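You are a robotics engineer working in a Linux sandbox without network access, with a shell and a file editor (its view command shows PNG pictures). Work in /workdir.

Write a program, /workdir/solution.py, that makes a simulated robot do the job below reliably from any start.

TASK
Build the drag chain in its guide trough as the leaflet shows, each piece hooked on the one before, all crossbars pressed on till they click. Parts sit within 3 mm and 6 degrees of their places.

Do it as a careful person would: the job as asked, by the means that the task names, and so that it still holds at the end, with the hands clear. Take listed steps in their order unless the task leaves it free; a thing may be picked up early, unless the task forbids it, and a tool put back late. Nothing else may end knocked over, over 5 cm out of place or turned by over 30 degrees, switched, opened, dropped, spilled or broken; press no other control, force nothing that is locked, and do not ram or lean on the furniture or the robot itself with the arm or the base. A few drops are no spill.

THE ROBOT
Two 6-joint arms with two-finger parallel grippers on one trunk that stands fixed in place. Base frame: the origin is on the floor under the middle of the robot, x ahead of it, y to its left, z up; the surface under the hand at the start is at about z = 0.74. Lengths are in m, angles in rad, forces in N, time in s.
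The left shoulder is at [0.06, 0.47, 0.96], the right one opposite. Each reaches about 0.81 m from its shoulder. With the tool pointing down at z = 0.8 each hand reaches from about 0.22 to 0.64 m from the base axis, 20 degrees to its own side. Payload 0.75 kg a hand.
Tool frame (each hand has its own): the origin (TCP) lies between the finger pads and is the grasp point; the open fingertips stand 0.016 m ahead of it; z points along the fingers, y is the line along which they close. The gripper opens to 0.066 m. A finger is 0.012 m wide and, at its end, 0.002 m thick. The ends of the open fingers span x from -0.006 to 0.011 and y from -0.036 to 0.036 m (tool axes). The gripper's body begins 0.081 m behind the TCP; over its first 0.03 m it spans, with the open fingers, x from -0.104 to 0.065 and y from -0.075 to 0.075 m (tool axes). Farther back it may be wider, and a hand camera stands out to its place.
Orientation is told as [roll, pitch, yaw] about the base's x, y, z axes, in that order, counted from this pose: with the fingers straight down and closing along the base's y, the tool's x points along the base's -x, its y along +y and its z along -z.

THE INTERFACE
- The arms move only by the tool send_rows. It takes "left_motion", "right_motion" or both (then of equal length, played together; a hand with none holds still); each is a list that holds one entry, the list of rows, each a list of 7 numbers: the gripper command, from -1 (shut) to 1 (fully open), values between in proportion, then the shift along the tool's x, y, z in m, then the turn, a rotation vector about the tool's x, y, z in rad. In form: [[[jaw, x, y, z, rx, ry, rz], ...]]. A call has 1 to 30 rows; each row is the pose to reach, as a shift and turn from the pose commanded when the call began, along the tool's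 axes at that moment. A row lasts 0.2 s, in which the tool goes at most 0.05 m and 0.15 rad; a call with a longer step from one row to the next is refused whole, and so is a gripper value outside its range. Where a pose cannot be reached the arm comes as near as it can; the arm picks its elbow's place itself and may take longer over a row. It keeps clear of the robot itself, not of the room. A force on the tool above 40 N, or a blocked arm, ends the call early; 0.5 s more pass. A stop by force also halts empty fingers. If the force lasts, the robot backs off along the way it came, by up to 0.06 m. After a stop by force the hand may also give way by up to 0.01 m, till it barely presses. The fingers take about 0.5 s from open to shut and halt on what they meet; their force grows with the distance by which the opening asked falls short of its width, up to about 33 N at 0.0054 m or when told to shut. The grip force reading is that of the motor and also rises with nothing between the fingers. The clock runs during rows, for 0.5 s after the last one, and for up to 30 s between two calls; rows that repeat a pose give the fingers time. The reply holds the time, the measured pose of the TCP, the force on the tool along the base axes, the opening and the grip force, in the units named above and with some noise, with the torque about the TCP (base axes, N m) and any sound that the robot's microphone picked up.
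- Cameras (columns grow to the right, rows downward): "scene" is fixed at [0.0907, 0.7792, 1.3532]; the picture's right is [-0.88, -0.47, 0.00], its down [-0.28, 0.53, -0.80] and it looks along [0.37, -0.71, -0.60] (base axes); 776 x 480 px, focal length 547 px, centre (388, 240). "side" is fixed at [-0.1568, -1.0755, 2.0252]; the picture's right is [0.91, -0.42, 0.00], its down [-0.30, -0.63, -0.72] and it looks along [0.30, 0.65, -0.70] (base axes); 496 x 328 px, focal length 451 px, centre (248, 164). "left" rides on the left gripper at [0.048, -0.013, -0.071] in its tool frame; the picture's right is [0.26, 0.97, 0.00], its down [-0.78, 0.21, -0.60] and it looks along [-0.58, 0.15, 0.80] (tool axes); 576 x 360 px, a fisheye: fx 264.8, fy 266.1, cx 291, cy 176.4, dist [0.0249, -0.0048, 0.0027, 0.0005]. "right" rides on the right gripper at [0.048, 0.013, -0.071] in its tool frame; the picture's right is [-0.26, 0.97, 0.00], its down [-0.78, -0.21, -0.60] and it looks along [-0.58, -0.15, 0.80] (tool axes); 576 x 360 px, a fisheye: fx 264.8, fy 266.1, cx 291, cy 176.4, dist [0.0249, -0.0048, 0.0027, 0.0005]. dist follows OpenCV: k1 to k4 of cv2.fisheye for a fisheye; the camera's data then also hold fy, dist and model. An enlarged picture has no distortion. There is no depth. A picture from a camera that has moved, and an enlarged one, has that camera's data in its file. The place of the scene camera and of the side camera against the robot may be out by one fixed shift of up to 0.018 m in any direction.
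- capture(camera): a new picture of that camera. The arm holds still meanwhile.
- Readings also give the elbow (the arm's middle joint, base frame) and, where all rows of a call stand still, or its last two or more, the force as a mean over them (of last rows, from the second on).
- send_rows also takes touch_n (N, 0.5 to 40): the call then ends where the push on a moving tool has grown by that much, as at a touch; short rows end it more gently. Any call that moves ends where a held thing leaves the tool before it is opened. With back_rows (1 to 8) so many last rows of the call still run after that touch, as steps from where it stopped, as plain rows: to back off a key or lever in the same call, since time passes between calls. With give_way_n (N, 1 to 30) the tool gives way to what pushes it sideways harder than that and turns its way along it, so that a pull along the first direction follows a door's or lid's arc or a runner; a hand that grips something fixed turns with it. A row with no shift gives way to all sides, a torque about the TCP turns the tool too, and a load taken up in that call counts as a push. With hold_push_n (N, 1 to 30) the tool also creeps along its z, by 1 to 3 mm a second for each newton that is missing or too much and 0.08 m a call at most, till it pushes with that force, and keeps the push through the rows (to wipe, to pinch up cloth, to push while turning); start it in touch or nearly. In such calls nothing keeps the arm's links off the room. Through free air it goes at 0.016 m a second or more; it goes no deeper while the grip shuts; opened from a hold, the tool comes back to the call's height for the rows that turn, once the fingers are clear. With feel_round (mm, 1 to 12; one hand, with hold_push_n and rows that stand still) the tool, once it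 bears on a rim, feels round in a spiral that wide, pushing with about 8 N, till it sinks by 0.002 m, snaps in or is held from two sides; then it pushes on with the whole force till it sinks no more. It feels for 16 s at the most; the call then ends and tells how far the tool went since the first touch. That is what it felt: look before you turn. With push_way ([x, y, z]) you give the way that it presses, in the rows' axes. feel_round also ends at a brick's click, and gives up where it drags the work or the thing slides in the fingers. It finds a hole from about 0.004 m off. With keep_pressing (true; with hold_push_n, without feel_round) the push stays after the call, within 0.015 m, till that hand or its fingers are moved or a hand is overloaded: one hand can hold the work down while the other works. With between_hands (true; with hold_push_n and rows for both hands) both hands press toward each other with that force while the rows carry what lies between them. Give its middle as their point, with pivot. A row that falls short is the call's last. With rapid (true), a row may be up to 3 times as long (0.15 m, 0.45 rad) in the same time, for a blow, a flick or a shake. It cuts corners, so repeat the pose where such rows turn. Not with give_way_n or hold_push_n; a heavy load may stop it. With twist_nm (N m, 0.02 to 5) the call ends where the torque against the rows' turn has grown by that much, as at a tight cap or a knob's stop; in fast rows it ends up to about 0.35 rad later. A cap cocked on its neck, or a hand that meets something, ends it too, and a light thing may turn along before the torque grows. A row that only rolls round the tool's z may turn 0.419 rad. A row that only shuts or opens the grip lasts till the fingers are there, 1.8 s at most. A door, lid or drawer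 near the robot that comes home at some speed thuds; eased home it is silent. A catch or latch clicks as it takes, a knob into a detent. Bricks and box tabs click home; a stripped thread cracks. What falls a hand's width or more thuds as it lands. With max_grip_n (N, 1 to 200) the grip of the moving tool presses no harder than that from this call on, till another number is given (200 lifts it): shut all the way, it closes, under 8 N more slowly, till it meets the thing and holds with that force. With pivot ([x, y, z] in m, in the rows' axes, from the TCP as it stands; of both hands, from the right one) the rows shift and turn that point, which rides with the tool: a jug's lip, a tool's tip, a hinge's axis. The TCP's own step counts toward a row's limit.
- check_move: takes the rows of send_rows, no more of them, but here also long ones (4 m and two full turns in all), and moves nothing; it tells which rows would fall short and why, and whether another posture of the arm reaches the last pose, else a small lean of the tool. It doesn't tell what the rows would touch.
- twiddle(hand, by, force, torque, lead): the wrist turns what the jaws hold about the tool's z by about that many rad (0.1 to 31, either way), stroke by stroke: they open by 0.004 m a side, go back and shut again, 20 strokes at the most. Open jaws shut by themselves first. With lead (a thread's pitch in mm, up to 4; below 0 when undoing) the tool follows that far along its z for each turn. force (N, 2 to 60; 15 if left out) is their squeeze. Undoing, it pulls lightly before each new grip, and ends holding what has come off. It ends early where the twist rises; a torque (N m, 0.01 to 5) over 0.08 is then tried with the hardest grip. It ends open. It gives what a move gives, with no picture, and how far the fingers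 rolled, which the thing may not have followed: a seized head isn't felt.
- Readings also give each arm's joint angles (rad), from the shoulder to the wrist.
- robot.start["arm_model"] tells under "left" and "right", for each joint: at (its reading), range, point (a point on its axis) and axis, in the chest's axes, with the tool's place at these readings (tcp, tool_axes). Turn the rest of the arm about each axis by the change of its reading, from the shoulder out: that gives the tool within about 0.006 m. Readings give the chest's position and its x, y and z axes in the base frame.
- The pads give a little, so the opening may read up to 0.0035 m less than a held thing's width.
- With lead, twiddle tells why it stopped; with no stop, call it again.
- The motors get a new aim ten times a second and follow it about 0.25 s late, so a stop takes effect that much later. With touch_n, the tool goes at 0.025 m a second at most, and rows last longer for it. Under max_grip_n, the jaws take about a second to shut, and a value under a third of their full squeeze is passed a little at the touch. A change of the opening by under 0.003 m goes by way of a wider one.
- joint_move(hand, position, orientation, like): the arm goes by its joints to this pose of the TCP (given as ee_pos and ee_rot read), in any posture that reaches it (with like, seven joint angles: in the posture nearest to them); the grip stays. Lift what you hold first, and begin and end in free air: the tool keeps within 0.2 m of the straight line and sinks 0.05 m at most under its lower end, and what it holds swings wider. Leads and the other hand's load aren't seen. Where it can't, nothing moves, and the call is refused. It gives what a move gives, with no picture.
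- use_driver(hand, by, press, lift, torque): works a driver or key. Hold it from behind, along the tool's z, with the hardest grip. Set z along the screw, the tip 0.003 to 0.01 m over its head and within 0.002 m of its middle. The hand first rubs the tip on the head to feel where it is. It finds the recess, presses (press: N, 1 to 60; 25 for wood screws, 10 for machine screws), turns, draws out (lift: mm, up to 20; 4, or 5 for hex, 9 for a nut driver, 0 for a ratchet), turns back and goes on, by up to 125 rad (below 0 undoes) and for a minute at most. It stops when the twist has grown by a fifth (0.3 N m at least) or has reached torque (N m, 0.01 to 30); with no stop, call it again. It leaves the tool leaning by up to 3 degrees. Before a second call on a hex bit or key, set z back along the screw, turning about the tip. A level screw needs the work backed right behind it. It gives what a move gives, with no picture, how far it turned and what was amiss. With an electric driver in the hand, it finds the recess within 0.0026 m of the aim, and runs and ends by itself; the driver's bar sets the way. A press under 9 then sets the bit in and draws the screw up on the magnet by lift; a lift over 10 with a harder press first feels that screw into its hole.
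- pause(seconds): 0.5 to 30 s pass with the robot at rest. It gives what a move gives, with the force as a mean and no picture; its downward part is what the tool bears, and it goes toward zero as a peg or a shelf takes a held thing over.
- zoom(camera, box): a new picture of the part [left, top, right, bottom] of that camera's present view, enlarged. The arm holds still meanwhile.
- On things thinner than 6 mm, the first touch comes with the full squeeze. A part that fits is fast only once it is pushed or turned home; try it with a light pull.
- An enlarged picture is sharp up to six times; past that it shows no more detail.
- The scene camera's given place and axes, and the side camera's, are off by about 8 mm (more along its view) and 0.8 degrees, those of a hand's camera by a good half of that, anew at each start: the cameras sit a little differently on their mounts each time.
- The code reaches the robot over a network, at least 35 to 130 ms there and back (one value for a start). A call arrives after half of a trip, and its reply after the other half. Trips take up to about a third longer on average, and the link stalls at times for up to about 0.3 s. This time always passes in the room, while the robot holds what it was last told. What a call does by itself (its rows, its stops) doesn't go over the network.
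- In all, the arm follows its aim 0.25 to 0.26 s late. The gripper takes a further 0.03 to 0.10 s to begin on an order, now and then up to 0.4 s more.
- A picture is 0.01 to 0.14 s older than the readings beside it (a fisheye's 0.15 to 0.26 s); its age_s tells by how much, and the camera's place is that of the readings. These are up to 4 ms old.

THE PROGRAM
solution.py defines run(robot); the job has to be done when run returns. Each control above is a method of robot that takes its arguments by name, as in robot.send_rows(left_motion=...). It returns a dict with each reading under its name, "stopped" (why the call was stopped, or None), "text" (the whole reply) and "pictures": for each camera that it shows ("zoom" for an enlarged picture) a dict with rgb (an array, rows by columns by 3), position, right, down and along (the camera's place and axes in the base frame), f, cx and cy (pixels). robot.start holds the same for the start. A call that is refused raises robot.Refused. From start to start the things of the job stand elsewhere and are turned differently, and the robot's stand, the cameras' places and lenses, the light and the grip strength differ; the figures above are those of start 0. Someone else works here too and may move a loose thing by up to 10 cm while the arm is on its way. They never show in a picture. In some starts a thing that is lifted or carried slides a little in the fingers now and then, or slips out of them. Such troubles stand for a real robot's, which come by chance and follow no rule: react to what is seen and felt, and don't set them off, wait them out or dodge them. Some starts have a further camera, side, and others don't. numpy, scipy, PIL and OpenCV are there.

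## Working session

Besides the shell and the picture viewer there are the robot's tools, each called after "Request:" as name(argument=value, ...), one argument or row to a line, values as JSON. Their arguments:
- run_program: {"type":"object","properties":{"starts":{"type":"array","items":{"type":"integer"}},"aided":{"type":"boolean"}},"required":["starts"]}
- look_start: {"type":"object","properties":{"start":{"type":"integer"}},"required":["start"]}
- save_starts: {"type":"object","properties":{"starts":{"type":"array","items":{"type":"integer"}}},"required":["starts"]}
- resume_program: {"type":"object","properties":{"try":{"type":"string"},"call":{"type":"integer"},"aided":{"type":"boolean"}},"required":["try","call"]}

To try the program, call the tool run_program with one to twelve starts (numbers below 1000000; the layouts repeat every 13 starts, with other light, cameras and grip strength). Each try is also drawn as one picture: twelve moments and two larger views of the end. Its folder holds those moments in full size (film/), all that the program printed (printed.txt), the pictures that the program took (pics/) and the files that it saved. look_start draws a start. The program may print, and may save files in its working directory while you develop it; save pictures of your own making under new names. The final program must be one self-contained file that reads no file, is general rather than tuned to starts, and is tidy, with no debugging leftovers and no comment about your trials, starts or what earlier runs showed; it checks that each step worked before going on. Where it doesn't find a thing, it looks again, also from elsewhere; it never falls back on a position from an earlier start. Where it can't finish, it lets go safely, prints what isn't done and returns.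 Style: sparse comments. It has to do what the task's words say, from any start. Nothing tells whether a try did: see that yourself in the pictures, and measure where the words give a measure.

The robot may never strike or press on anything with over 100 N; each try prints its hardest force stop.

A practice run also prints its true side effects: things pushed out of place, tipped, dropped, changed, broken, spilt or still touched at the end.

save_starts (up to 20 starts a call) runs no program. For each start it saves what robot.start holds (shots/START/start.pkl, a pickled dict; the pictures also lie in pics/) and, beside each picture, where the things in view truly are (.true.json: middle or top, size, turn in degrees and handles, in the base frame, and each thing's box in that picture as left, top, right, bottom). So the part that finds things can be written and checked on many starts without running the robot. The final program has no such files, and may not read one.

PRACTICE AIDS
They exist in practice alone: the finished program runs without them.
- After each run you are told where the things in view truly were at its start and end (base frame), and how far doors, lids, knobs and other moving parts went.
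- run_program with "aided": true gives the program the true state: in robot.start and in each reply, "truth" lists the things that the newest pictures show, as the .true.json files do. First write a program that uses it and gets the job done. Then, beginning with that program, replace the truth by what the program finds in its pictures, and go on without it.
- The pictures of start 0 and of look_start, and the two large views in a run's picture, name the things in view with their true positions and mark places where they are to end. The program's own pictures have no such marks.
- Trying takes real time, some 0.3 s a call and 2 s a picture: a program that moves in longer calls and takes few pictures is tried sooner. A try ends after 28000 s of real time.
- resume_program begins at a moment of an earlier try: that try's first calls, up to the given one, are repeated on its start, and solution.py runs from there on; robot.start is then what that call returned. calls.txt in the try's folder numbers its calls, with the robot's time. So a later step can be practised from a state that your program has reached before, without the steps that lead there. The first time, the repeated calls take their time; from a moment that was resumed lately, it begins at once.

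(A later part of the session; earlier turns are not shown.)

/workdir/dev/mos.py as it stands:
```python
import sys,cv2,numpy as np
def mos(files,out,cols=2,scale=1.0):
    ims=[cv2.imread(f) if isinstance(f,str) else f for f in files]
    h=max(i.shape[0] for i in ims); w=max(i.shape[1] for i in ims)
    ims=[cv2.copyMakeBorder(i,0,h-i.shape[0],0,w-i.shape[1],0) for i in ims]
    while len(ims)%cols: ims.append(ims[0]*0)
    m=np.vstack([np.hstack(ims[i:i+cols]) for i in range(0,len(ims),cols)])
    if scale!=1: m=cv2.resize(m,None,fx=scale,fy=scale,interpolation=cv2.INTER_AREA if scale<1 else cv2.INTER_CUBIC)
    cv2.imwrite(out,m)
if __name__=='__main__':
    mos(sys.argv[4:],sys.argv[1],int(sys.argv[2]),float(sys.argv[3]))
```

```bash
cd /workdir; cat src/k_job.py
```

```text
# ---------------------------------------------------------------- the job

SURVEY = [(0.45, 0.12, 0.42), (0.35, 0.08, 0.28), (0.57, 0.08, 0.28), (0.57, 0.26, 0.28),
          (0.35, 0.26, 0.28), (0.35, 0.44, 0.28), (0.57, 0.44, 0.28)]
LINKS = range(1, LINK_COUNT + 1)
STEPS = [("anchor", 0), *(("link", i) for i in LINKS), ("end", LINK_COUNT + 1), *(("bar", i) for i in LINKS)]
NAMES = {"anchor": "the anchor bracket", "link": "link {}", "end": "the end bracket", "bar": "crossbar {}"}
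BAR_LEAN = 10 * DEG


def persist(action, tries=3):
    """Repeats an action till it reports success."""
    for _ in range(tries):
        with suppress(Mishap):
            if action():
                return True
    return False


class Job:
    def __init__(self, robot):
        self.estimate = Estimate()
        self.arms = [Arm(robot, name, self.estimate) for name in HANDS]
        self.bench = None
        self.fitted = []
        self.chance = np.random.default_rng(0)

    def park(self, arm):
        rest = pose((0.34, 0.45 * arm.side, 0.98), TOOL_DOWN)
        if norm(offset(rest, arm.tool)[:3]) > 0.05:
            arm.travel(rest)

    def make_way(self, arm):
        for other in self.arms:
            if other is not arm:
                self.park(other)

    def look_at(self, arm, point, distance):
        """Takes a picture of a point, each time from a slightly different place."""
        self.make_way(arm)
        point = point + self.chance.uniform(-0.015, 0.015, 3)
        axis = np.cross(UP, unit((arm.linkage.shoulder - point) * (1, 1, 0)))
        leans, spins = np.array(list(product(range(0, 60, 10), range(0, 360, 15)))).T * DEG
        aim = shift(z=distance) @ turn(x=np.pi - 12 * DEG) @ inv(arm.camera)
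        poses = np.array([pose(point, rot(axis * lean)) @ turn(z=spin) @ aim for lean, spin in zip(leans, spins)])
        q = arm.joints(poses)
        cost = 6 * leans + norm(q - arm.q) / 2 + np.abs(q[:, 3]) + 100 * np.maximum(0.45 - arm.freedom(poses), 0)
        arm.travel(poses[cost.argmin()])
        return arm.picture()

    def survey(self):
        views = []
        for arm in self.arms[::-1]:
            arm.picture()
            own = [self.look_at(arm, np.array([x, y * arm.side, BOARD_Z]), distance) for x, y, distance in SURVEY]
            if not calibrate_camera(arm, own):
                return False
            views += own
        match, kit_pose = rough_kit_pose(views)
        dbg('kit', round(match, 2)) #D
        if match < 0.3:
            return False
        bench = self.bench = Bench(self.estimate, kit_pose)
        for reaches, noise in (((70, 50, 30, 16, 8), 4), ((16, 8, 4), 1.5)):
            for view in views:
                view.arm.wander(view.q)
                bench.align(view, reaches, noise * deviations(MM, DEG / 4))
        for view in views:
            view.arm.wander(view.q)
            bench.track(view, bench.board)
        bench.trough.put(bench.board.T, deviations((1.5 * MM, 1.5 * MM, 0), (0, 0, 0.3 * DEG)))
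        bench.map_leaflet(views)
        for arm in self.arms:
            arm.room_ahead = bench.before_leaflet
        for view in sorted(views, key=lambda view: view.pose[2, 3] > BOARD_Z + 0.3):
            bench.observe(view)
        return True

    def search(self, kind):
        """Looks for lost parts: where they last were, then all over the table."""
        lost = self.bench.those("lost")
        places = [part.middle[:2] for part in lost * 2 if self.bench.on_table(part.middle)]
        grid = [np.array([x, side * y]) for side in SIDES for x, y, _ in SURVEY]
        for x, y in places + sorted(grid, key=lambda place: norm(place - lost[0].middle[:2])):
            dbg('SEARCH', [part.kind for part in self.bench.those("lost")], round(x, 2), round(y, 2)) #D
            self.look_over(np.array([x, y, BOARD_Z]), 0.24)
            for part in self.bench.those("lost"):
                part.tumbled, part.unchecked = True, False
            if not self.bench.those("lost"):
                return
        for part in self.bench.those("lost", kind=kind):
            if part.state == "lost":
                self.search_closely(part)

    def search_closely(self, part):
        """Looks for a part that may have fallen on the trough or on another part."""
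        places = [*apply(self.bench.trough.T, lattice(range(-200, 201, 80), (0,), (35,)))]
        places += [np.r_[part.middle[:2], places[0][2]]] * bool(self.bench.on_table(part.middle))
        for place in sorted(places, key=lambda place: norm(place - part.middle)):
            view = self.view_of(place, 0.22)
            self.bench.observe(view)
            dbg('RUMMAGE', part.kind, place / MM) #D
            spots = [place] + sorted(self.bench.spots(view, part.kind), key=lambda spot: norm(spot - place))[:1]
            if part.state == "lost" and any(self.bench.rummage(view, part, spot) for spot in spots):
                self.look_over(part.middle, 0.16)
            if part.state != "lost":
                return

    def view_of(self, point, distance):
        arm = max(self.arms, key=lambda arm: arm.side * point[1])
        arm.set_jaw(OPEN_GAP)
        return self.look_at(arm, point, distance)

    def look_over(self, point, distance):
        return self.bench.observe(self.view_of(point, distance))

    def pick(self, move):
        arm, part, grasp = move.arm, move.part, move.grasp
        self.make_way(arm)
        planned = part.T
        arm.set_jaw(OPEN_GAP)
        for back, go in ((65 * MM, arm.travel), (30 * MM, arm.line)):
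            go(part.T @ grasp.T @ shift(z=-back))
            self.bench.observe(arm.picture())
            moved = offset(part.T, planned)
            dbg('hover', part.state, six(moved), six(offset(part.T @ grasp.T @ shift(z=-back), arm.tool))) #D
            if part.state == "lost" or norm(moved[:3]) > 10 * MM or norm(moved[3:]) > 8 * DEG:
                return False
            arm.set_jaw(grasp.opening)
        arm.steer(part.T @ grasp.T @ shift(z=-24 * MM), FINGERTIP, (4, 2, 7))
        miss = arm.steer(part.T @ grasp.T, FINGERTIP, (2, 2, 1.5))
        dbg('at', round(miss / MM, 1), six(offset(part.T @ grasp.T, arm.tool))) #D
        grip = inv(arm.tool) @ part.T
        if miss < 7 * MM:
            arm.squeeze(0)
        dbg('gap', arm.gap, arm.force) #D
        arm.held, arm.grasp = part, grasp
        if not -6 * MM < arm.gap - grasp.width < (3 if grasp.square else 8) * MM:
            self.let_go(arm, part.T, "lost" if arm.gap < MM else "loose")
            return False
        arm.grip, part.state = centred(grip, grasp), "held"
        arm.line(shift(z=45 * MM) @ arm.tool)
        self.look_loaded(arm, grasp)
        return True

    def look_loaded(self, arm, grasp=None):
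        """Takes a picture with a part in the hand; False if the part is not seen there."""
        view = arm.picture()
        found = fit_load(view, grasp)
        self.bench.observe(view)
        return found

    def let_go(self, arm, T, state="loose"):
        """Leaves the held part at T and draws back. True if it is then seen there."""
        part, arm.held = arm.held, None
        part.put(T, PLACED, state)
        arm.squeeze(arm.grasp.opening)
        arm.draw_back()
        return part in self.bench.observe(arm.picture())

    def put_down(self, arm, T):
        part = arm.held
        dbg('put down', T[:3, 3] / MM) #D
        arm.travel(shift(z=45 * MM) @ T @ inv(arm.grip))
        self.look_loaded(arm)
        arm.line(shift(z=14 * MM) @ T @ inv(arm.grip))
        arm.steer(T @ inv(arm.grip), apply(arm.grip, part.shape.middle), (5, 5, 1.2))
        self.let_go(arm, arm.tool @ arm.grip)
        dbg('PARKED', part.state, six(offset(part.T, T))) #D

    def empty_hands(self):
        for arm in self.arms:
            if arm.held is not None:
                cost, stop = Plan(self.bench, self.arms, [arm.held]).onward(arm, arm.grasp.as_held(arm.grip))
                self.put_down(arm, stop if cost < NEVER else arm.held.T)

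    def mounting(self, kind, index):
        """What a part is fitted to, and its pose on that."""
        if kind == "anchor":
            return self.bench.trough, ANCHOR_SEAT
        return (self.fitted[index], BAR_SEAT) if kind == "bar" else (self.fitted[index - 1], shift(PITCH))

    def seat(self, kind, index):
        """Where a part goes, given where the pieces before it have come to lie."""
        trough = self.bench.trough.T @ ANCHOR_SEAT
        if kind == "anchor":
            return trough
        carrier = inv(trough) @ self.mounting(kind, index)[0].T
        if kind == "bar":
            x, y, _ = apply(carrier, (0, 0, 27 * MM))
            return trough @ shift(x, y) @ turn(z=heading(carrier)) @ BAR_SEAT
        x, y, _ = apply(carrier, (PITCH / 2, 0, 17 * MM))
        return trough @ shift(x + PITCH / 2, y)

    def stretch(self, T, index):
        """How far a pose lies beyond its proper place along the trough; the play of the joints adds up."""
        return (inv(self.bench.trough.T @ ANCHOR_SEAT) @ T)[0, 3] - index * PITCH

    def flip(self, part, index):
        return min(symmetries(part.kind), key=lambda flip: norm(offset(part.T, self.seat(part.kind, index) @ flip)))

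    def mount(self, part, index):
        part.carrier, mount = self.mounting(part.kind, index)
        part.mount, part.state = mount @ self.flip(part, index), "fitted"

    def sits(self, part, index):
        miss = offset(part.T, self.seat(part.kind, index) @ self.flip(part, index))
        norm(miss[:3]) > .02 or dbg('FITTED', part.kind, index, six(both(inv(self.bench.trough.T)) @ miss), apply(inv(self.bench.trough.T @ ANCHOR_SEAT), part.T[:3, 3]) / MM, self.clicks) #D
        return norm(miss[:2]) < 4 * MM and miss[2] < (7 if part.kind == "bar" else 4) * MM and norm(miss[3:]) < 6 * DEG

    def fit(self, arm, index):
        """Lowers the held part into its seat and lets go. True if it is then seen to sit there."""
        part, kind = arm.held, arm.held.kind

        def goal(flip, way, height=0.0):
            return shift(z=height) @ self.seat(kind, index) @ leaning(way) @ flip @ inv(arm.grip)

        flip = max(symmetries(kind), key=lambda flip: arm.freedom(goal(flip, 0)))
        way = max(SIDES, key=lambda way: arm.freedom(goal(flip, way))) if kind == "bar" else 0
        touch = FIRST_TOUCH[kind]
        arm.travel(goal(flip, way, touch + 32 * MM))
        for _ in range(3):
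            if not self.look_loaded(arm) or not arm.grasp.as_held(arm.grip).true:
                return False
            arm.line(goal(flip, way, touch + 14 * MM))
            if norm(offset(goal(flip, way), arm.tool)[3:]) > 1.2 * DEG:
                arm.line(goal(flip, way, touch + 11 * MM))
            self.look_loaded(arm)
            dbg('line', way, six(offset(goal(flip, way, touch), arm.tool))) #D
            if self.fitted and self.fitted[-1].doubts > 1:
                return False
            descent = Descent(arm, self.bench.trough.T)
            slack = np.clip(-self.stretch(self.seat(kind, index), index), -1.5 * MM, 1.5 * MM)
            if kind == "bar":
                down = descent.insert_bar(goal(flip, way), goal(flip, 0), way, slack)
            else:
                down = descent.hook_on(goal(flip, 0), slack)
            self.bench.jostle()
            if descent.clicked or down and held_firm(arm):
                return self.leave(arm, index, flip, descent.clicked)
            arm.push(np.outer([5, 10, 20, 30, 30], UP) * MM)
            arm.line(goal(flip, way, touch + 32 * MM))
        return False

    def leave(self, arm, index, flip, clicked):
        """Lets go of a part in its seat. True if it has clicked or is seen to sit there."""
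        part = arm.held
        part.T = self.seat(part.kind, index) @ flip
        self.mount(part, index)
        seen = self.let_go(arm, part.T, "fitted") or clicked or part in self.look_over(part.middle, 0.17)
        if seen and self.sits(part, index) or clicked:
            return True
        part.state, part.tumbled = "loose" if seen else "lost", True
        return False

    @property
    def clicks(self):
        return sum(arm.clicks for arm in self.arms)

    def straddle(self, index):
        """Brings a hand over a fitted crossbar. Returns the arm and the pose in which it would grasp the bar."""
        grasps = [grasp for grasp in grasps_for("bar") if grasp.true]
        above, terrain = shift(z=SEAT_RELIEF["bar"]) @ self.seat("bar", index), Terrain(self.bench)
        costs = np.array([terrain.costs(arm, grasps, [above])[0] for arm in self.arms])
        arm, grasp = list(product(self.arms, grasps))[costs.argmin()]
        self.make_way(arm)
        arm.set_jaw(grasp.opening)
        arm.travel(shift(z=45 * MM) @ above @ grasp.T)
        arm.line(shift(z=15 * MM) @ above @ grasp.T)
        self.bench.observe(arm.picture())
        return arm, self.seat("bar", index) @ grasp.T

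    def press(self, index):
        """Presses on a crossbar with the shut fingers."""
        dbg('PRESS', index, self.clicks) #D
        arm, hold = self.straddle(index)
        arm.squeeze(0)
        Descent(arm, self.bench.trough.T).press_home(shift(z=8 * MM) @ hold, FINGERTIP, 24)
        self.bench.jostle()
        arm.draw_back()

    def secure_bars(self):
        """Presses the crossbars, last one first, till a click has been heard for each."""
        count = len(self.bench.those("fitted", kind="bar"))
        for index in range(count, 0, -1):
            if self.clicks < count:
                self.press(index)
        return self.clicks >= count

    def straighten(self):
        """Looks along the chain and nudges the link that is farthest from its place. True if none needs it."""
        for index in (1, 3, 5, 7):
            self.look_over(self.fitted[index].middle, 0.19)
        stretches = np.array([self.stretch(part.T, index) for index, part in enumerate(self.fitted[:LINK_COUNT + 2])])
        stretches -= stretches[0] / 2
        worst = 2 + np.abs(stretches[2:]).argmax()
        dbg('STRETCH', np.array(stretches) / MM) #D
        if abs(stretches[worst]) < 1.6 * MM:
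            return True
        index = min(worst, LINK_COUNT)
        arm, hold = self.straddle(index)
        hold = pose(-stretches[worst] * self.bench.trough.T[:3, 0] + 2 * MM * UP) @ hold
        arm.steer(hold, FINGERTIP, (2, 0.5, 1.5))
        dbg('  nudge', index, six(offset(hold, arm.tool))) #D
        arm.squeeze(BAR_WIDTH + 1.0 * MM)
        dbg('  nudged', arm.gap, arm.force) #D
        arm.squeeze(BAR_WIDTH + 20 * MM)
        arm.draw_back()
        self.bench.jostle(1.5 * MM)
        return False

    def carry_out(self, move, index):
        """Makes one move; True if it ends with the part in its seat."""
        arm, part = move.arm, move.part
        dbg('MOVE', part.kind, index if move.plan.seat is not None else None, arm.name, round(move.cost, 1), part.middle / MM, move.grasp.name) #D
        part.failed_grasps.append(move.grasp)
        if not self.pick(move):
            return False
        cost, stop = move.plan.onward(arm, move.grasp.as_held(arm.grip))
        if stop is None:
            return self.fit(arm, index)
        self.put_down(arm, stop if cost < NEVER else part.T)
        if cost < NEVER:
            part.failed_grasps.clear()
        return False

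    def must_move(self, part):
        """True of a part that lies in the chain's way, or that the finished chain would shield from the hands."""
        plan = Plan(self.bench, self.arms, [part])
        now, later = (min((move.cost for move in plan.picks(built)), default=NEVER) for built in (False, True))
        return self.bench.in_lane(part) or later > now + 3

    def next_move(self, kind, index):
        bench, seat = self.bench, self.seat(kind, index)
        for part in bench.those("loose"):
            if part.unchecked and self.must_move(part):
                move = Plan(bench, self.arms, [part], seat if part.kind == kind else None).first_move()
                if move:
                    return move
            part.unchecked = False
        parts = bench.those("loose", kind=kind)
        move = parts and Plan(bench, self.arms, parts, seat).first_move()
        for part, other in product(parts, bench.those("loose")):
            if not move and other.kind != kind and norm(other.middle - part.middle) < 0.1:
                move = Plan(bench, self.arms, [other]).first_move()
        if parts and not move:
            parts[0].put(parts[0].T, ASKEW, "lost")
        return move

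    def confirm(self, part):
        """True if a fitted part is still there; looks again while pictures leave that in doubt."""
        for distance in (0.17, 0.21, 0.25):
            if part.doubts:
                self.look_over(part.middle, distance)
        return not part.doubts

    def take_stock(self):
        """Finds what has gone astray and goes back over steps that have come undone."""
        bench = self.bench
        for part in set(bench.those("fitted")) - set(self.fitted):
            part.state = "loose"
        kind, _ = STEPS[len(self.fitted)]
        if any(part.unchecked for part in bench.those("lost")) or not bench.those("loose", kind=kind):
            self.search(kind)
        while self.fitted and not self.confirm(self.fitted[-1]):
            part = self.fitted.pop()
            part.put(part.T, ASKEW, "lost")
            self.search(part.kind)

    def advance(self):
        """Makes one move toward the next step of the leaflet; True if it completes that step."""
        self.empty_hands()
        self.take_stock()
        kind, index = STEPS[len(self.fitted)]
        part = next((part for part in self.bench.those("loose", kind=kind) if self.sits(part, index)), None)
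        if part is None:
            move = self.next_move(kind, index)
            if not move or not self.carry_out(move, index):
                return False
            part = move.part
        self.mount(part, index)
        self.fitted.append(part)
        return True

    def build(self):
        if not persist(self.survey):
            return
        for _ in range(2 * len(STEPS)):
            if len(self.fitted) > LIMIT: return #D
            if len(self.fitted) < len(STEPS) and not persist(self.advance, 12):
                return
            persist(self.secure_bars, 1)
            if len(self.fitted) == len(STEPS):
                persist(self.straighten, 4)
                persist(self.secure_bars, 2)
                return

    def withdraw(self):
        self.empty_hands()
        for arm in self.arms:
            self.park(arm)
        return True

    def faults(self):
        faults = [NAMES[kind].format(index) + " is not in its place"
                  for (kind, index), part in zip_longest(STEPS, self.fitted)
                  if part is None or part.doubts > 1 or not self.sits(part, index)]
        bars = sum(part.kind == "bar" for part in self.fitted)
        return faults + [f"{bars - self.clicks} of the crossbars did not click"] * (self.clicks < bars)


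def leaning(way):
    """A crossbar tipped about its underside, with the low edge this way along the chain."""
    return pose(BAR_UNDERSIDE) @ turn(y=way * BAR_LEAN) @ pose(-BAR_UNDERSIDE)


def centred(grip, grasp):
    """The part's pose in the tool frame once the fingers have centred it."""
    return shift(y=-apply(grip, grasp.point)[1]) @ grip


def held_firm(arm):
    """False if the part has given way in the fingers since the last picture."""
    before = arm.grip
    fit_load(arm.picture())
    slip = offset(arm.grip, before)
    dbg('firm', arm.held.kind, six(slip)) #D
    return norm(slip[:3]) < 5 * MM and norm(slip[3:]) < 7 * DEG


def fit_load(view, grasp=None):
    """Refits the held part in the tool frame. A fresh grasp may have squared it up, and it may slide."""
    arm, shape, kind, back = view.arm, view.arm.held.shape, view.arm.held.kind, inv(view.arm.camera)

    def turned(vector):
        return pose(FINGERTIP) @ turn(*vector) @ pose(-FINGERTIP) @ arm.grip

    def best(grips, swing, reaches):
        prior = belief(np.array([2.5, 0.6, 2.5]) * MM, np.array(swing) * DEG, back)
        fits = [refine(view, shape, back @ grip, prior, reaches) for grip in grips]
        return max(((view.merit(kind, fit, 0.85), fit.T) for fit in fits), key=first)

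    grips = [arm.grip]
    if grasp:
        axis = arm.grip[:3, :3] @ grasp.axis
        skew = np.cross(axis * np.sign(axis[1]), (0, 1, 0))
        grips = [turned(share * skew) for share in np.linspace(1, 0, 1 + int(norm(skew) / (3 * DEG)))]
    merit, T = best(grips, (0.6, 0.6, 0.8) if kind == "bar" else (1, 2, 1), (12, 6, 3))
    if merit < 0.55:
        down = -arm.tool[2, :3]
        slid = [pose(down * drop * MM) @ pose(FINGERTIP) @ turn(y=swing * DEG) @ pose(-FINGERTIP) @ grip
                for grip in grips[::2] for drop in (0, 4, 8, 12) for swing in (0, -10, 10, -22, 22)]
        other, U = best(slid, (4, 8, 4), (20, 10, 5, 3))
        dbg('   slid?', round(merit, 2), round(other, 2), six(offset(arm.camera @ U, arm.grip))) #D
        if other > merit + 0.1:
            merit, T = other, U
    dbg('load', round(merit, 2), six(offset(arm.camera @ T, arm.grip)), arm.gap) #D
    if merit > 0.35:
        arm.grip = arm.camera @ T
    view.block(view.blockers + [(shape, back @ arm.grip, 0.5 * MM)])
    return merit > 0.35


def run(robot):
    job = Job(robot)
    robot.job = job #D
    try:
        job.build()
    except robot.Refused as refusal:
        print("The robot refused a move:", refusal)
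    with suppress(robot.Refused):
        persist(job.withdraw)
    faults = job.faults()
    print("Not done: " + "; ".join(faults) if faults else "The chain is built and every crossbar has clicked.")
```

```bash
cd /workdir; cat src/j_plan.py src/j_touch.py; cat dev/dropper.py dev/hook.py
```

```text
# ---------------------------------------------------------------- grasps

MAKESHIFT = 2.0


class Grasp:
    """A pose T of the tool in a part's frame. Only a true grasp is good for fitting the part."""

    def __init__(self, point, width, frame, pitch, yaw, roll, cost, true=True):
        self.point, self.width, self.axis = np.array(point) * MM, width * MM, frame[:3, 1]
        self.T = (pose(self.point) @ frame @ turn(z=yaw * DEG) @ turn(x=roll * DEG) @ turn(y=pitch * DEG)
                  @ pose(rotation=TOOL_DOWN) @ pose(-FINGERTIP))
        self.opening = min(OPEN_GAP, self.width + 22 * MM)
        self.cost = cost + np.hypot(yaw, roll) / 4
        self.square = yaw == roll == 0 and cost < MAKESHIFT
        self.true = true and self.square and abs(pitch) <= 35
        self.name = f"{np.round(point)} w{width} f{np.round(rotvec(frame)/DEG)} p{pitch} y{yaw} r{roll}" #D

    @cached_property
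    def fingers(self):
        finger = FINGER + (0, self.opening / 2, 0)
        return np.vstack([finger, finger * (1, -1, 1)])

    def as_held(self, grip):
        """This grasp as it really turned out."""
        held = copy(self)
        held.T = inv(grip)
        slid = apply(held.T, FINGERTIP) - self.point
        turned = norm(offset(held.T, self.T)[3:])
        held.true = self.true and turned < 12 * DEG and norm(slid) < 12 * MM and slid[2] > -6 * MM
        return held


def grasps_at(point, width, frame=UPRIGHT, pitches=range(-180, 180, 10), skews=(0,), cost=0.0):
    return [Grasp(point, width, frame @ turn(z=spin), pitch, yaw, roll, cost)
            for spin, pitch, yaw, roll in product((0, np.pi), pitches, skews, skews)]


@cache
def grasps_for(kind):
    slight, wide, leaning = (0, -7, 7, -14, 14), (0, -15, 15, -30, 30), range(-60, 61, 10)
    if kind == "bar":
        crosswise = turn(z=np.pi / 2)
        grasps = grasps_at((0, 0, 13), 13, crosswise, range(-90, 91, 10), wide)
        grasps += grasps_at((0, 0, 18), 13, crosswise, range(140, 221, 10), wide[:3])
        for pitch in range(-180, 180, 5):
            depth = 2 if abs(pitch) < 110 else -1
            point = np.array([0, 0, 16.5]) - depth * rot((0, pitch * DEG, 0))[:, 2]
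            grasps += [Grasp(point, 56, turn(z=spin), way * pitch, yaw, 0, 1.0, true=False)
                       for (spin, way), yaw in product(((0, 1), (np.pi, -1)), slight[:3])]
        for side in SIDES:
            frame = turn(y=side * np.pi / 2) @ crosswise
            grasps += grasps_at((2 * -side, 0, 16.5), 9, frame, leaning, wide, MAKESHIFT)
        return grasps
    places = {"link": (-5, 0), "anchor": (-19, -36, 0), "end": (4, 18, 34)}[kind]
    grasps = grasps_at((places[0], 0, 10), 56, pitches=range(120, 241, 10))
    for x in places:
        grasps += grasps_at((x, 0, 17), 56, UPRIGHT, range(-180, 180, 10), slight, abs(x - places[0]) / 20)
    flank, height = {"link": (-13, 34), "anchor": (-19, 27), "end": (18, 27)}[kind]
    for side in SIDES:
        frame = turn(x=-side * np.pi / 2)
        grasps += grasps_at((flank, side * 20, height / 2), height, frame, leaning, wide, MAKESHIFT + 1)
        for x in places[1:]:
            grasps += grasps_at((x, side * 24, 18), 8, UPRIGHT, leaning, wide, MAKESHIFT + 2)
    return grasps


# ---------------------------------------------------------------- planning

NEVER = 1000.0
REGRASP_COST = 3.0
CELL = 2 * MM
SEAT_RELIEF = {"anchor": 5 * MM, "link": 20 * MM, "end": 20 * MM, "bar": 12 * MM}
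# A part let go at a slant falls back on its underside, which also rights one that has tumbled.
SLANTS = {"bar": [(15, 0), (-15, 0)]} | {
    kind: [(15, 0), (-15, 0), (0, 20), (0, -20), (42, 0), (-42, 0), (0, -back), (0, forth)]
    for kind, back, forth in (("anchor", 64, 80), ("link", 80, 80), ("end", 80, 64))}
LANE = lattice((-232, 232), (-39, 39), (48,))


class Terrain:
    """The heights of what stands on the table but for one part, if asked with the chain already built."""

    def __init__(self, bench, but=None, built=False):
        self.bench = bench
        self.to_map = shift(0.7, 0.4) @ inv(bench.board.T)
        heights = np.full((450, 700), TABLE_Z, np.float32)
        heights[:, :110] += 0.05
        heights[:, 640:] += 0.15
        things = [thing for thing in [bench.trough, *bench.those("loose", "fitted")] if thing is not but]
        hulls = [apply(thing.T, hull) for thing in things for hull in thing.shape.hulls]
        hulls += [apply(bench.board.T, BOARD.corners)] + [apply(bench.trough.T, LANE)] * built
        for hull in sorted(hulls, key=lambda hull: hull[:, 2].max()):
            outline = cv2.convexHull(np.int32(apply(self.to_map, hull)[:, :2] / CELL))
            cv2.fillConvexPoly(heights, outline, hull[:, 2].max())
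        self.fine, self.coarse = (cv2.dilate(heights, cv2.getStructuringElement(cv2.MORPH_ELLIPSE, (n, n)))
                                  for n in (3, 11))

    def room(self, points, heights):
        cells = np.int32(apply(self.to_map, points)[..., :2] / CELL).clip(0, np.array(heights.shape[::-1]) - 1)
        return (points[..., 2] - heights[cells[..., 1], cells[..., 0]]).min(-1)

    def costs(self, arm, grasps, poses):
        """How awkward it is to hold a part at each pose by each grasp."""
        tools = np.array(poses)[:, None] @ np.array([grasp.T for grasp in grasps])
        costs = np.full(tools.shape[:2], NEVER)
        p, g = np.nonzero(tools[..., 2, 2] < -0.35)
        freedom = np.minimum(arm.freedom(tools[p, g]), arm.freedom(shift(z=0.06) @ tools[p, g]) + 0.05)
        p, g, freedom = (values[freedom > 0.1] for values in (p, g, freedom))
        if len(p):
            tools = tools[p, g]
            palm, fingers = carry(tools, PALM), carry(tools, np.array([grasps[i].fingers for i in g]))
            room = np.minimum(2 * self.room(fingers, self.fine), self.room(palm, self.coarse) - 5 * MM)
            leaflet = self.bench.before_leaflet(palm).min(-1)
            costs[p, g] = ((np.arccos(-tools[:, 2, 2].clip(-1, 1)) / (30 * DEG)) ** 2 + NEVER * (room < 0)
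                           + 6 * np.maximum(0.65 - freedom, 0) + 100 * np.maximum(0.28 - freedom, 0)
                           + np.maximum(1 - room / (8 * MM), 0) + np.maximum(10 - leaflet / MM, 0) / 2)
        return costs

    def parking(self, shape, stances, limit=300):
        """Free poses on the board, most of them where both arms can reach."""
        poses = []
        spots = apply(self.bench.board.T, lattice(range(-360, 361, 15), range(-140, 116, 12), (0,)))
        for stance, yaw in product(stances, np.arange(0, 360, 30) * DEG):
            T = grounded(shape, turn(z=yaw) @ stance)
            shadow = np.unique(np.round(apply(T, shape.points) * (1, 1, 0) / (5 * MM)), axis=0) * 5 * MM
            shadows = spots[:, None] + shadow
            free = (self.room(shadows, self.coarse) > -2 * MM) & (self.bench.beyond_board(shadows).max(-1) < -4 * MM)
            poses += [pose(spot) @ T for spot in spots[free]]
        poses = np.array(poses)
        rank = (np.abs(poses[:, 1, 3]) + 0.03) ** 2 * np.random.default_rng(0).random(len(poses))
        return poses[np.argsort(rank)[:limit]]


def grounded(shape, stance):
    """A pose with this turn, the middle over the origin and the lowest point level with it."""
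    T = stance @ pose(-shape.middle)
    return shift(z=-apply(T, shape.corners)[:, 2].min()) @ T


class Move:
    def __init__(self, cost, part, arm, grasp, plan):
        self.cost, self.part, self.arm, self.grasp, self.plan = cost, part, arm, grasp, plan


class Plan:
    """Ways to get a part to its seat, by setting it down and taking it anew if need be. No seat: just aside."""

    def __init__(self, bench, arms, parts, seat=None):
        self.bench, self.arms, self.parts, self.seat = bench, arms, parts, seat
        self.kind = parts[0].kind
        self.but = parts[0] if len(parts) == 1 else None
        self.terrain = Terrain(bench, self.but, built=seat is None)

    def finish(self, arm, grasps):
        if self.seat is None:
            return np.full(len(grasps), NEVER)
        seats = [shift(z=SEAT_RELIEF[self.kind]) @ self.seat @ flip for flip in symmetries(self.kind)]
        return 1.5 * self.terrain.costs(arm, grasps, seats).min(0) + [0 if grasp.true else NEVER for grasp in grasps]

    @cached_property
    def stopovers(self):
        """Poses in which to let the part go, and the cost from each of them on."""
        shape, ground = SHAPES[self.kind], Terrain(self.bench, self.but, built=True)
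        grasps = [grasp for grasp in grasps_for(self.kind) if grasp.square]
        picking = REGRASP_COST + np.array([grasp.cost for grasp in grasps])

        def holding(poses):
            return np.stack([self.terrain.costs(arm, grasps, poses) for arm in self.arms], 1)

        poses = ground.parking(shape, STANCES[self.kind][:1 + (self.kind == "bar")])
        holds = holding(poses)
        if self.seat is None:
            onward = finish = np.array([0 if grasp.true else NEVER for grasp in grasps])
        else:
            onward = finish = np.array([self.finish(arm, grasps) for arm in self.arms])
        for _ in range(3):
            rest = (holds + picking + onward).min((1, 2))
            onward = np.minimum(finish, (holds + rest[:, None, None]).min(0))
        upright = poses[:, 2, 2] > 0.5
        spots = poses[upright] @ inv(grounded(shape, UPRIGHT))
        stops = [(poses, rest)] + [(spots @ grounded(shape, turn(x * DEG, y * DEG)),
                                    rest[upright] + (3 if np.hypot(x, y) < 30 else 12)) for x, y in SLANTS[self.kind]]
        if any(part.T[2, 2] < -0.5 for part in self.parts):
            onward = np.min([(holding(poses) + rest[:, None, None]).min(0) for poses, rest in stops], 0)
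            poses = ground.parking(shape, STANCES[self.kind][-1:])
            stops.append((poses, (holding(poses) + picking + onward).min((1, 2))))
        return [np.concatenate(column) for column in zip(*stops)]

    def onward(self, arm, grasp, bound=NEVER):
        """The cost from this hold on, and where to let go; None stands for the seat."""
        direct = self.finish(arm, [grasp])[0] if grasp.true else NEVER
        if min(direct, bound) <= REGRASP_COST:
            return direct, None
        poses, rest = self.stopovers
        total = self.terrain.costs(arm, [grasp], poses)[:, 0] + rest
        if direct < min(total.min(), NEVER):
            return direct, None
        return total.min(), poses[total.argmin()]

    def picks(self, built=False):
        grasps, options = grasps_for(self.kind), []
        for part in self.parts:
            terrain = Terrain(self.bench, part, built)
            for arm in self.arms:
                costs = terrain.costs(arm, grasps, [part.T])[0]
                options += [Move(costs[g] + grasps[g].cost + part.bad_luck(grasps[g]), part, arm, grasps[g], self)
                            for g in np.flatnonzero(costs < NEVER)]
        return sorted(options, key=lambda move: move.cost)

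    def first_move(self):
        best, least = None, NEVER
        for move in sorted(self.picks(), key=lambda move: not move.grasp.true):
            if move.cost + REGRASP_COST * (not move.grasp.true) < least:
                move.cost += self.onward(move.arm, move.grasp, least - move.cost)[0]
                if move.cost < least:
                    best, least = move, move.cost
        return best


def symmetries(kind):
    return [UPRIGHT, turn(z=np.pi)] if kind == "bar" else [UPRIGHT]


# ---------------------------------------------------------------- fitting by feel

FIRST_TOUCH = {"anchor": 14 * MM, "link": 33 * MM, "end": 33 * MM, "bar": 21 * MM}


class Descent:
    """Lowers a point of the tool to its goal in small steps. Vectors are along, across and up from the trough."""

    def __init__(self, arm, trough):
        self.arm, self.axes = arm, trough[:3, :3].T
        self.clicks_before = arm.clicks
        self.free_forces = [arm.force]
        self.stirs, self.stuck_at = 0, np.inf

    @property
    def clicked(self):
        return self.arm.clicks > self.clicks_before

    @property
    def force(self):
        return self.axes @ (self.arm.force - np.median(self.free_forces, 0))

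    def steps(self, goal, point, free_above, limit=32):
        """Yields the sideways miss, the height and the load before each step, till there is a click."""
        for _ in range(limit):
            miss = self.axes @ self.arm.miss(goal, point)
            dbg('  sink', self.stirs, -miss / MM, self.force, self.arm.clicks - self.clicks_before) #D
            if self.clicked:
                return
            if -miss[2] > free_above + 2 * MM:
                self.free_forces.append(self.arm.force)
            yield miss[:2], -miss[2], self.force[2]

    def step(self, miss, down, detour=()):
        step = np.r_[np.clip(0.6 * miss, -5 * MM, 5 * MM) * (np.abs(miss) > 0.4 * MM), -down]
        self.arm.push(np.array([step / 2, *(step + point for point in detour), step, step]) @ self.axes)

    def stir(self, miss, height, load):
        """Circles a part that is held up. False once that is of no more use."""
        if height < self.stuck_at - 6 * MM:
            self.stirs, self.stuck_at = 0, height
        self.stirs += 1
        if self.stirs > 5 or load > 20:
            return False
        angles = np.linspace(0, 3 * np.pi, 13)
        radii = (2 + 0.6 * self.stirs) * MM * np.minimum(2 * np.sin(angles / 3), 1)
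        self.step(miss, 2 * MM * (load < 6), np.c_[radii * np.cos(angles), radii * np.sin(angles), 0 * radii])
        return True

    def ease(self):
        self.arm.push([UP * max(self.force[2] - 2, 0) / 2 * MM] * 2)

    def hook_on(self, goal, slack):
        """True once the held piece is down."""
        hooks = apply(self.arm.grip, (-PITCH / 2, 0, 0))
        for miss, height, load in self.steps(goal, hooks, FIRST_TOUCH[self.arm.held.kind]):
            if height < 4.5 * MM and load > 3.5 or height < -3 * MM:
                self.ease()
                return True
            miss[0] += slack * (height < 12 * MM)
            if load < 3 or height < 4.5 * MM:
                self.step(miss, 4 * MM)
            elif not self.stir(miss, height, load):
                break
        return False

    def insert_bar(self, leaning, upright, way, slack):
        """Sets the low edge of the leaning bar in the notch, slides it along till it drops in, and rights it."""
        underside = apply(self.arm.grip, BAR_UNDERSIDE)
        for miss, height, load in self.steps(leaning, underside, FIRST_TOUCH["bar"]):
            if height < 11 * MM and load > 2.5 or height < 4 * MM:
                break
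            miss[0] -= way * 3.5 * MM
            if load < 3:
                self.step(miss, (4 if height > 12 * MM else 2.5) * MM)
            elif not self.stir(miss, height, load):
                return False
        rim = height
        dbg('  sweep') #D
        for miss, height, load in self.steps(leaning, underside, np.inf, 10):
            if height < max(rim - 3 * MM, 4 * MM):
                break
            if way * miss[0] < -4 * MM or way * self.force[0] < -9:
                self.step(np.array([-way * 8 * MM, 0]), 0)
                break
            self.step(np.array([way * 4 * MM, miss[1]]), 1.5 * MM * (load < 5))
        if not self.clicked:
            dbg('  right') #D
            self.arm.line(pose((slack, 0, height - 2 * MM) @ self.axes) @ upright)
        return self.press_home(pose(slack * self.axes[0]) @ upright, underside, 14) < 6 * MM or self.clicked

    def press_home(self, goal, point, force):
        """Presses till it clicks, with this force at most, and returns the height that was reached."""
        height = 0.0
        for miss, height, load in self.steps(goal, point, 8 * MM):
            if load > force or height < -5 * MM:
                break
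            self.step(miss, 3 * MM)
        self.ease()
        return height


_fit=Job.fit; _done=set()
def fit(self,arm,index):
    step=len(self.fitted); rg=np.random.default_rng(int(abs(ROBOT.start['left_ee_pos'][0])*1e4)+step)
    if step in _done or step not in DROPS: return _fit(self,arm,index)
    _done.add(step); part=arm.held
    seat=self.seat(part.kind,index); flip=max(symmetries(part.kind),key=lambda f:arm.freedom(seat@f@inv(arm.grip)))
    for _ in range(50):
        T=seat@shift(rg.uniform(-.07,.04),rg.uniform(-.035,.035),.07)@turn(z=rg.uniform(-1,1))@flip@inv(arm.grip)
        if arm.freedom(T)>.3: break
    arm.travel(T); dbg('TESTDROP',part.kind,apply(arm.tool@arm.grip,part.shape.middle)/MM)
    part.put(arm.tool@arm.grip,ASKEW,'lost'); part.tumbled,arm.held=True,None
    arm.squeeze(OPEN_GAP); self.view_of(np.r_[part.middle[:2],BOARD_Z],.3)
    for t in ROBOT.truth or []:
        if abs(t['centre'][0]-self.bench.trough.T[0,3])<.14 and part.kind in t['name'] and (abs(abs(t["yaw"])-90)>2 or t["tilt"]>2) and abs(t["centre"][1]-part.middle[1])<.1: dbg('TRUE',t['name'],np.array(t['centre'])/MM,t['yaw'],t['tilt'])
    raise Mishap
Job.fit=fit
_search=Job.search; _n=[0,0]
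def search(self,kind):
    if _n[0]!=len(self.fitted): _n[:]=len(self.fitted),0
    _n[1]+=1
    if _n[1]>3: raise ROBOT.Refused('test stuck')
    _search(self,kind)
Job.search=search
import pickle as _pk, time as _tm
np.set_printoptions(precision=1,suppress=True,linewidth=170,formatter={'float':lambda v:f'{v:.1f}'})
def six(v): return np.r_[v[:3]/MM,v[3:]/DEG]
class Logged:
    job=None
    def __init__(s,robot):
        s.robot=robot; s.start=robot.start; s.Refused=robot.Refused; s.log=[('start',{},s.strip(robot.start))]; s.truth=robot.start.get('truth'); s.t=0; s.snaps={}
        global ROBOT; ROBOT=s; s.f=open('notes.txt','w')
    def strip(s,r):
        r=dict(r); r['pictures']={k:{a:b for a,b in p.items() if a!='rgb'} for k,p in r.get('pictures',{}).items()}; return r
    def snap(s):
        j=s.job; b=j and j.bench
        if not b: return
        s.snaps[len(s.log)]=dict(cov=np.float32(j.estimate.cov),leaflet=b.leaflet,tumbled=[p.tumbled for p in b.parts],chain=[b.parts.index(p) for p in j.fitted],
            things=[(t.T,t.state) for t in [b.board,b.trough,*b.parts]],
            arms=[dict(errors=a.errors.copy(),camera=a.camera,told_camera=a.told_camera,grip=a.grip,held=None if a.held is None else b.parts.index(a.held),gap=a.gap,q=a.q,last_seen_from=a.last_seen_from) for a in j.arms])
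    def __getattr__(s,n):
        def f(**k):
            if n=='zoom': s.snap()
            r=getattr(s.robot,n)(**k); s.log.append((n,k,s.strip(r))); s.t=r.get('time_s',s.t)
            if n in('zoom','capture') and r.get('truth'): s.truth=r['truth']
            if r['stopped']: dbg('STOPPED',r['stopped'][:110])
            if r.get('heard') not in (None,'snap'): dbg('HEARD',r['heard'])
            return r
        return f
    def save(s): _pk.dump(s.log,open('log.pkl','wb')); _pk.dump(s.snaps,open('snaps.pkl','wb')); dbg('END cpu',round(_tm.process_time())); s.f.close()
def dbg(*a): print(f'[{len(ROBOT.log)-1}]',*a,file=ROBOT.f,flush=True)
LIMIT=99; PRESS=14
_run=run
def run(robot):
    r=Logged(robot)
    try: _run(r)
    except BaseException:
        import traceback; dbg(traceback.format_exc()); print('CRASH')
    finally: r.save()
```

```bash
cd /workdir; cat dev/common.py dev/t_flip.py dev/n.sh; sh dev/n.sh 021 142 520 600 'sink|line|load' | cut -c1-170 | head -60
```

```text
import sys,glob,pickle,json,time
sys.path.insert(0,'/workdir/dev')
from mos import mos
for f in sorted(glob.glob('/workdir/src/[a-y]_*.py')):
    exec(compile(open(f).read(),f,'exec'))
np.set_printoptions(precision=2,suppress=True,linewidth=170)
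def draw(view,items,img=None,k=1):
    if img is None: img=cv2.resize(view.rgb[...,::-1],None,fx=k,fy=k,interpolation=cv2.INTER_CUBIC).copy()
    for it in items:
        shape,T=it[:2]
        _,px,n,rim=view.visible(shape,T,it[2] if len(it)>2 else ())
        for p,r in zip(px,rim):
            q=np.round((p+0.5)*k-0.5).astype(int)
            img[q[1],q[0]]=(0,0,255) if r else (0,255,255)
    return img
def six(v): return np.r_[v[:3]/MM,v[3:]/DEG]
def loadpic(f):
    p=json.load(open(f[:-4]+'.json')); p['rgb']=cv2.imread(f)[...,::-1]; return p
KN={'blue anchor bracket':'anchor','orange end bracket':'end','loose chain link':'link','white crossbar':'bar','guide trough':'trough'}
def layout(s):
    out={}
    for f in glob.glob(f'/workdir/shots/{s%13}/pics/*.true.json'):
        for t in [v for v in json.load(open(f)).values() if isinstance(v,list)][0]:
            if t['name'] in KN: out[(t['name'],tuple(t['centre']))]=dict(t,kind=KN[t['name']])
    return list(out.values())
class Replay:
    def __init__(s,run):
        s.dir=run; s.L=pickle.load(open(run+'/log.pkl','rb')); s.start=s.L[0][2]
        s.files=dict(zip([i for i,l in enumerate(s.L) if l[0]=='zoom'],sorted(glob.glob(run+'/pics/*_zoom.png'))))
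    def zoom(s,**k):
        p=dict(s.L[s.i][2]['pictures']['zoom']); p['rgb']=cv2.imread(s.files[s.i])[...,::-1]; return {'pictures':{'zoom':p}}
    def views(s,arms):
        for s.i,(n,k,r) in enumerate(s.L):
            if 'left_ee_pos' in r:
                for a in arms: a.note(r)
            if n=='zoom': v=[a for a in arms if a.name==k['camera']][0].picture(); v.i=s.i; yield v
def dbg(*a): pass
import os
LIMIT=99; PRESS=14
def rundir(a):
    n,s=a.split('_'); return f'/workdir/runs/{int(n):03d}_start{s}'
class RR(Replay):
    i=0
    def __init__(s,run):
        Replay.__init__(s,run if '/' in run else rundir(run))
        s.files=dict(zip([i for i,l in enumerate(s.L) if l[0]=='zoom'],sorted(glob.glob(s.dir+'/pics/*_zoom.png'),key=lambda f:int(os.path.basename(f).split('_')[0]))))
    def zoom(s,**k): s.i+=1; assert s.L[s.i][0]=='zoom'; return Replay.zoom(s)
    def send_rows(s,**k): s.i+=1; assert s.L[s.i][0]=='send_rows'; return s.L[s.i][2]
    @cached_property
    def snaps(s): return pickle.load(open(s.dir+'/snaps.pkl','rb'))
    def restore(s,i):
        i=max(k for k in s.snaps if k<=i); S=s.snaps[i]; j=Job(s); b=j.bench=Bench(j.estimate,np.eye(4))
        j.estimate.cov=np.float64(S['cov']); b.leaflet=S['leaflet']; [setattr(p,'tumbled',t) for p,t in zip(b.parts,np.broadcast_to(S['tumbled'],14))]; j.fitted=[b.parts[k] for k in S['chain']]
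        for t,(T,st) in zip([b.board,b.trough,*b.parts],S['things']): t.T,t.state=T,st
        for p,(k,ix) in zip(j.fitted+[p for p in b.those('fitted') if p not in j.fitted],STEPS): j.mount(p,ix)
        for a,d in zip(j.arms,S['arms']):
            a.__dict__.update(d); a.errors=a.errors.copy(); a.held=None if d['held'] is None else b.parts[d['held']]; a.room_ahead=b.before_leaflet
        s.i=i-1; a=[a for a in j.arms if a.name==s.L[i][1]['camera']][0]
        return j,a.picture()
exec(open('/workdir/dev/common.py').read())
rg=np.random.default_rng(1)
for a,c in (('20_145',525),('18_142',60)):
    R=RR(a); j,v=R.restore(c); B=j.bench
    for kind,si in (('link',3),('link',1),('end',3),('end',2),('bar',2),('bar',1)):
        out=[]; t=time.time()
        for n in range(3):
            p=B.those('loose',kind=kind)[0]; old=p.T
            P=Terrain(B,p).parking(p.shape,[STANCES[kind][si]],100000); p.T=P[rg.integers(len(P))]
            pl=Plan(B,j.arms,[p]); m=pl.first_move(); out.append(m and (round(float(m.cost),1),round(float(pl.onward(m.arm,m.grasp)[1][2,2]),2))); p.T=old
        print(kind,si,out,round(time.time()-t))
R=RR('20_133'); 
for c in (277,279,281):
    j,v=R.restore(c); B=j.bench; B.observe(v); p=B.those('lost',kind='link')[0]; sp=list(B.spots(v,'link')); t=time.time(); print(sp[:2],sp and B.rummage(v,p,sp[0]),p.middle,time.time()-t)
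#!/bin/bash
# n.sh run start from to [exclude]
awk -v a=$3 -v b=$4 '{i=substr($1,2)+0} i>=a&&i<=b' /workdir/runs/$(printf %03d $1)_start$2/notes.txt | grep -vE "${5:- trough }" | sed 's/  */ /g' | cut -c1-170awk: fatal: cannot open file `/workdir/runs/017_start142/notes.txt' for reading: No such file or directory
```

```bash
cd /workdir; python3 dev/t_tr.py 21_142 546 569 590 638 0.6; cat dev/t_tr.py
```

```text
546 ['bar 0.71/0.66', 'trough 0.66/0.66', 'bar 0.68/0.63', 'link 0.56/0.64', 'link 0.57/0.65', 'link 0.68/0.76', 'bar 0.45/0.40', 'link 0.63/0.71', 'link 0.67/0.75', 'bar 0.47/0.42']
569 ['board 0.62/0.62', 'trough 0.49/0.49', 'bar 0.29/0.24', 'link 0.46/0.54', 'link 0.47/0.55', 'bar 0.49/0.44', 'link 0.43/0.51', 'link 0.51/0.59', 'bar 0.37/0.32']
590 ['board 0.71/0.71', 'trough 0.51/0.51', 'bar 0.69/0.64', 'link 0.53/0.61', 'bar 0.63/0.58', 'link 0.53/0.61', 'link 0.53/0.61', 'link 0.63/0.71', 'bar 0.75/0.70', 'anchor 0.60/0.60', 'bar 0.65/0.60', 'bar 0.65/0.60']
638 ['board 0.63/0.63', 'trough 0.47/0.47', 'bar 0.79/0.74', 'link 0.57/0.65', 'bar 0.67/0.62', 'link 0.52/0.60', 'link 0.60/0.68', 'link 0.50/0.58', 'bar 0.42/0.37', 'bar 0.49/0.44']
exec(open('/workdir/dev/common.py').read())
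ims=[]; k=.75
for a in sys.argv[1:]:
    if '_' in a: R=RR(a); continue
    if '.' in a: k=float(a); continue
    j,v=R.restore(int(a)); B=j.bench; om=View.merit; out=[]
    def merit(self,kind,fit,t=0):
        m=om(self,kind,fit,t); out.append(f'{kind} {fit.score:.2f}/{m:.2f}'); return m
    View.merit=merit; B.discover=lambda v:[]
    things=B.bodies(v)[2:]
    if v.arm.held is not None: fit_load(v); bl=v.blockers.pop(); img=draw(v,[bl[:2]]); v.blockers.append(bl)
    else: img=None
    P=B.those('loose','fitted'); B.observe(v); View.merit=om
    print(a,out[-14:])
    ims.append(draw(v,[(p.shape,inv(v.pose)@p.T,B.bodies(v,p)) for p in P+[B.trough]],img))
if os.path.exists('/workdir/pics/m0.png'): os.remove('/workdir/pics/m0.png')
mos(ims,'/workdir/pics/m0.png',min(3,len(ims)),k)
```

```bash
cd /workdir; bash dev/n.sh 21 142 520 680 'sink|line|load|trough' | head -70
```

```text
[521] slid? 0.52 0.59 [-0.6 0.2 -5.2 1.7 -12.4 -0.4]
[523] TESTDROP bar [510.7 -24.4 846.8]
[526] TRUE white crossbar [384.0 -3.0 760.0] 101.0 0
[526] TRUE white crossbar [573.0 -33.0 760.0] 78.0 180
[526] SEARCH ['bar'] 0.51 -0.02
[528] SEARCH ['bar'] 0.51 -0.02
[530] found bar [571.9 -36.1 760.7] 0.51
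[530] MOVE bar 2 left 3.3 [348.0 299.8 761.3] [ 0 0 13] w13 f[-0.0 -0.0 -90.0] p20 y0 r0
[534] hover loose [0.0 0.0 -0.1 0.0 -0.2 -0.0] [2.6 -3.0 -0.2 -0.5 -0.4 -0.4]
[536] hover loose [0.0 -0.0 -0.0 -0.0 -0.1 -0.1] [-1.4 2.4 -0.3 -0.2 0.4 0.5]
[541] at 1.0 [-0.0 -0.3 -0.9 -0.3 0.6 0.1]
[542] gap 0.0124 [0.5 -1.1 4.7]
[546] LOST bar [571.7 -36.0 760.8]
[554] sweep
[558] right
[563] FITTED bar 2 [0.4 0.3 0.7 0.4 -0.4 -0.2] [99.5 -0.2 15.7] 2
[563] SEARCH ['bar'] 0.57 -0.04
[567] found bar [569.5 -35.4 760.5] 0.65
[567] MOVE bar 3 right 11.8 [569.5 -35.4 760.6] [1.0 0.0 15.0] w56 f[0.0 0.0 180.0] p30 y-7 r0
[569] LOST bar [569.4 -35.4 760.6]
[569] hover lost [-0.1 0.0 -0.0 -0.0 0.0 0.0] [2.4 -0.6 9.5 0.3 -0.6 0.1]
[569] SEARCH ['bar'] 0.57 -0.04
[571] found bar [569.9 -36.0 760.6] 0.65
[571] MOVE bar 3 right 1.1 [325.9 -138.6 761.6] [ 0 0 13] w13 f[0.0 0.0 90.0] p20 y0 r0
[574] hover loose [-0.0 -0.0 -0.0 0.0 -0.0 0.1] [-2.4 0.5 -2.1 -0.1 0.8 -0.2]
[576] hover loose [-0.0 -0.0 -0.0 0.0 -0.1 0.1] [-1.5 -0.4 -2.0 0.1 0.4 -0.3]
[581] at 0.7 [-0.4 -0.1 0.5 0.2 0.5 -0.2]
[582] gap 0.012 [0.2 1.0 0.6]
[585] TESTDROP bar [460.4 -3.0 849.5]
[588] TRUE white crossbar [384.0 -3.0 760.0] 102.0 0
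[588] TRUE white crossbar [374.0 -83.0 760.0] 174.0 180
[588] TRUE white crossbar [573.0 -33.0 760.0] 78.0 180
[588] SEARCH ['bar'] 0.46 -0.0
[590] LOST bar [569.9 -35.9 760.7]
[590] SEARCH ['bar', 'bar'] 0.46 -0.0
[592] SEARCH ['bar', 'bar'] 0.45 -0.12
[594] found bar [370.9 -85.0 760.6] 0.49
[594] SEARCH ['bar'] 0.45 0.12
[598] SEARCH ['bar'] 0.57 -0.08
[602] found bar [571.5 -35.0 760.5] 0.49
[602] MOVE bar 3 right 1.1 [381.5 -5.1 761.6] [ 0 0 13] w13 f[0.0 0.0 90.0] p-20 y0 r0
[605] hover loose [0.0 -0.0 -0.0 -0.0 -0.0 0.0] [-0.8 1.3 0.7 0.1 -0.1 0.2]
[607] hover loose [0.0 -0.0 -0.0 -0.1 -0.0 0.0] [1.3 -0.9 0.5 0.2 0.2 -0.5]
[612] at 1.3 [-1.0 -0.8 -0.2 -0.1 0.1 -0.3]
[613] gap 0.0121 [-0.5 -0.6 1.2]
[615] slid? 0.52 0.56 [-0.3 0.5 0.6 -2.1 -0.1 0.7]
[627] sweep
[633] right
[638] LOST bar [571.5 -35.1 760.6]
[638] FITTED bar 3 [0.2 -0.9 2.1 -0.6 0.0 0.5] [150.3 -1.5 17.1] 3
[638] SEARCH ['bar'] 0.57 -0.04
[641] found bar [571.7 -34.1 760.7] 0.51
[641] MOVE bar 4 right 2.9 [290.6 112.4 751.3] [ 0 0 13] w13 f[0.0 0.0 90.0] p20 y0 r0
[643] hover loose [0.0 0.0 0.0 0.0 -0.1 -0.0] [-5.1 1.0 -2.4 -0.3 0.9 0.1]
[645] hover loose [0.0 0.0 0.0 0.0 -0.1 0.0] [0.8 3.6 4.7 0.5 0.2 -0.0]
[654] at 1.8 [1.0 -0.5 -1.6 0.6 0.0 -0.0]
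[655] gap 0.0122 [-2.0 -3.3 0.0]
[660] TESTDROP bar [513.3 -59.0 850.6]
[663] TRUE white crossbar [603.0 -67.0 760.0] -69.0 0
[663] TRUE white crossbar [374.0 -83.0 760.0] 174.0 180
[663] TRUE white crossbar [573.0 -33.0 760.0] 78.0 180
[663] SEARCH ['bar'] 0.51 -0.06
[665] found bar [602.5 -69.6 759.4] 0.75
[665] MOVE bar 4 right 13.1 [602.4 -69.6 759.8] [ 0 0 13] w13 f[-0.0 -0.0 -90.0] p-30 y0 r15
[668] LOST bar [571.5 -34.4 760.9]
[668] hover loose [-0.8 0.3 0.3 1.6 2.5 -0.3] [3.3 -3.9 1.8 1.9 2.5 -0.5]
[670] hover loose [-1.3 0.5 0.7 2.7 3.4 -0.3] [2.7 1.0 4.9 1.1 0.3 0.4]
[674] at 1.3 [-0.5 0.4 -1.0 1.0 0.2 0.3]
[675] gap 0.0121 [-4.6 -2.9 1.9]
[677] slid? 0.47 0.52 [1.5 2.5 -2.6 -9.2 1.6 6.4]
```

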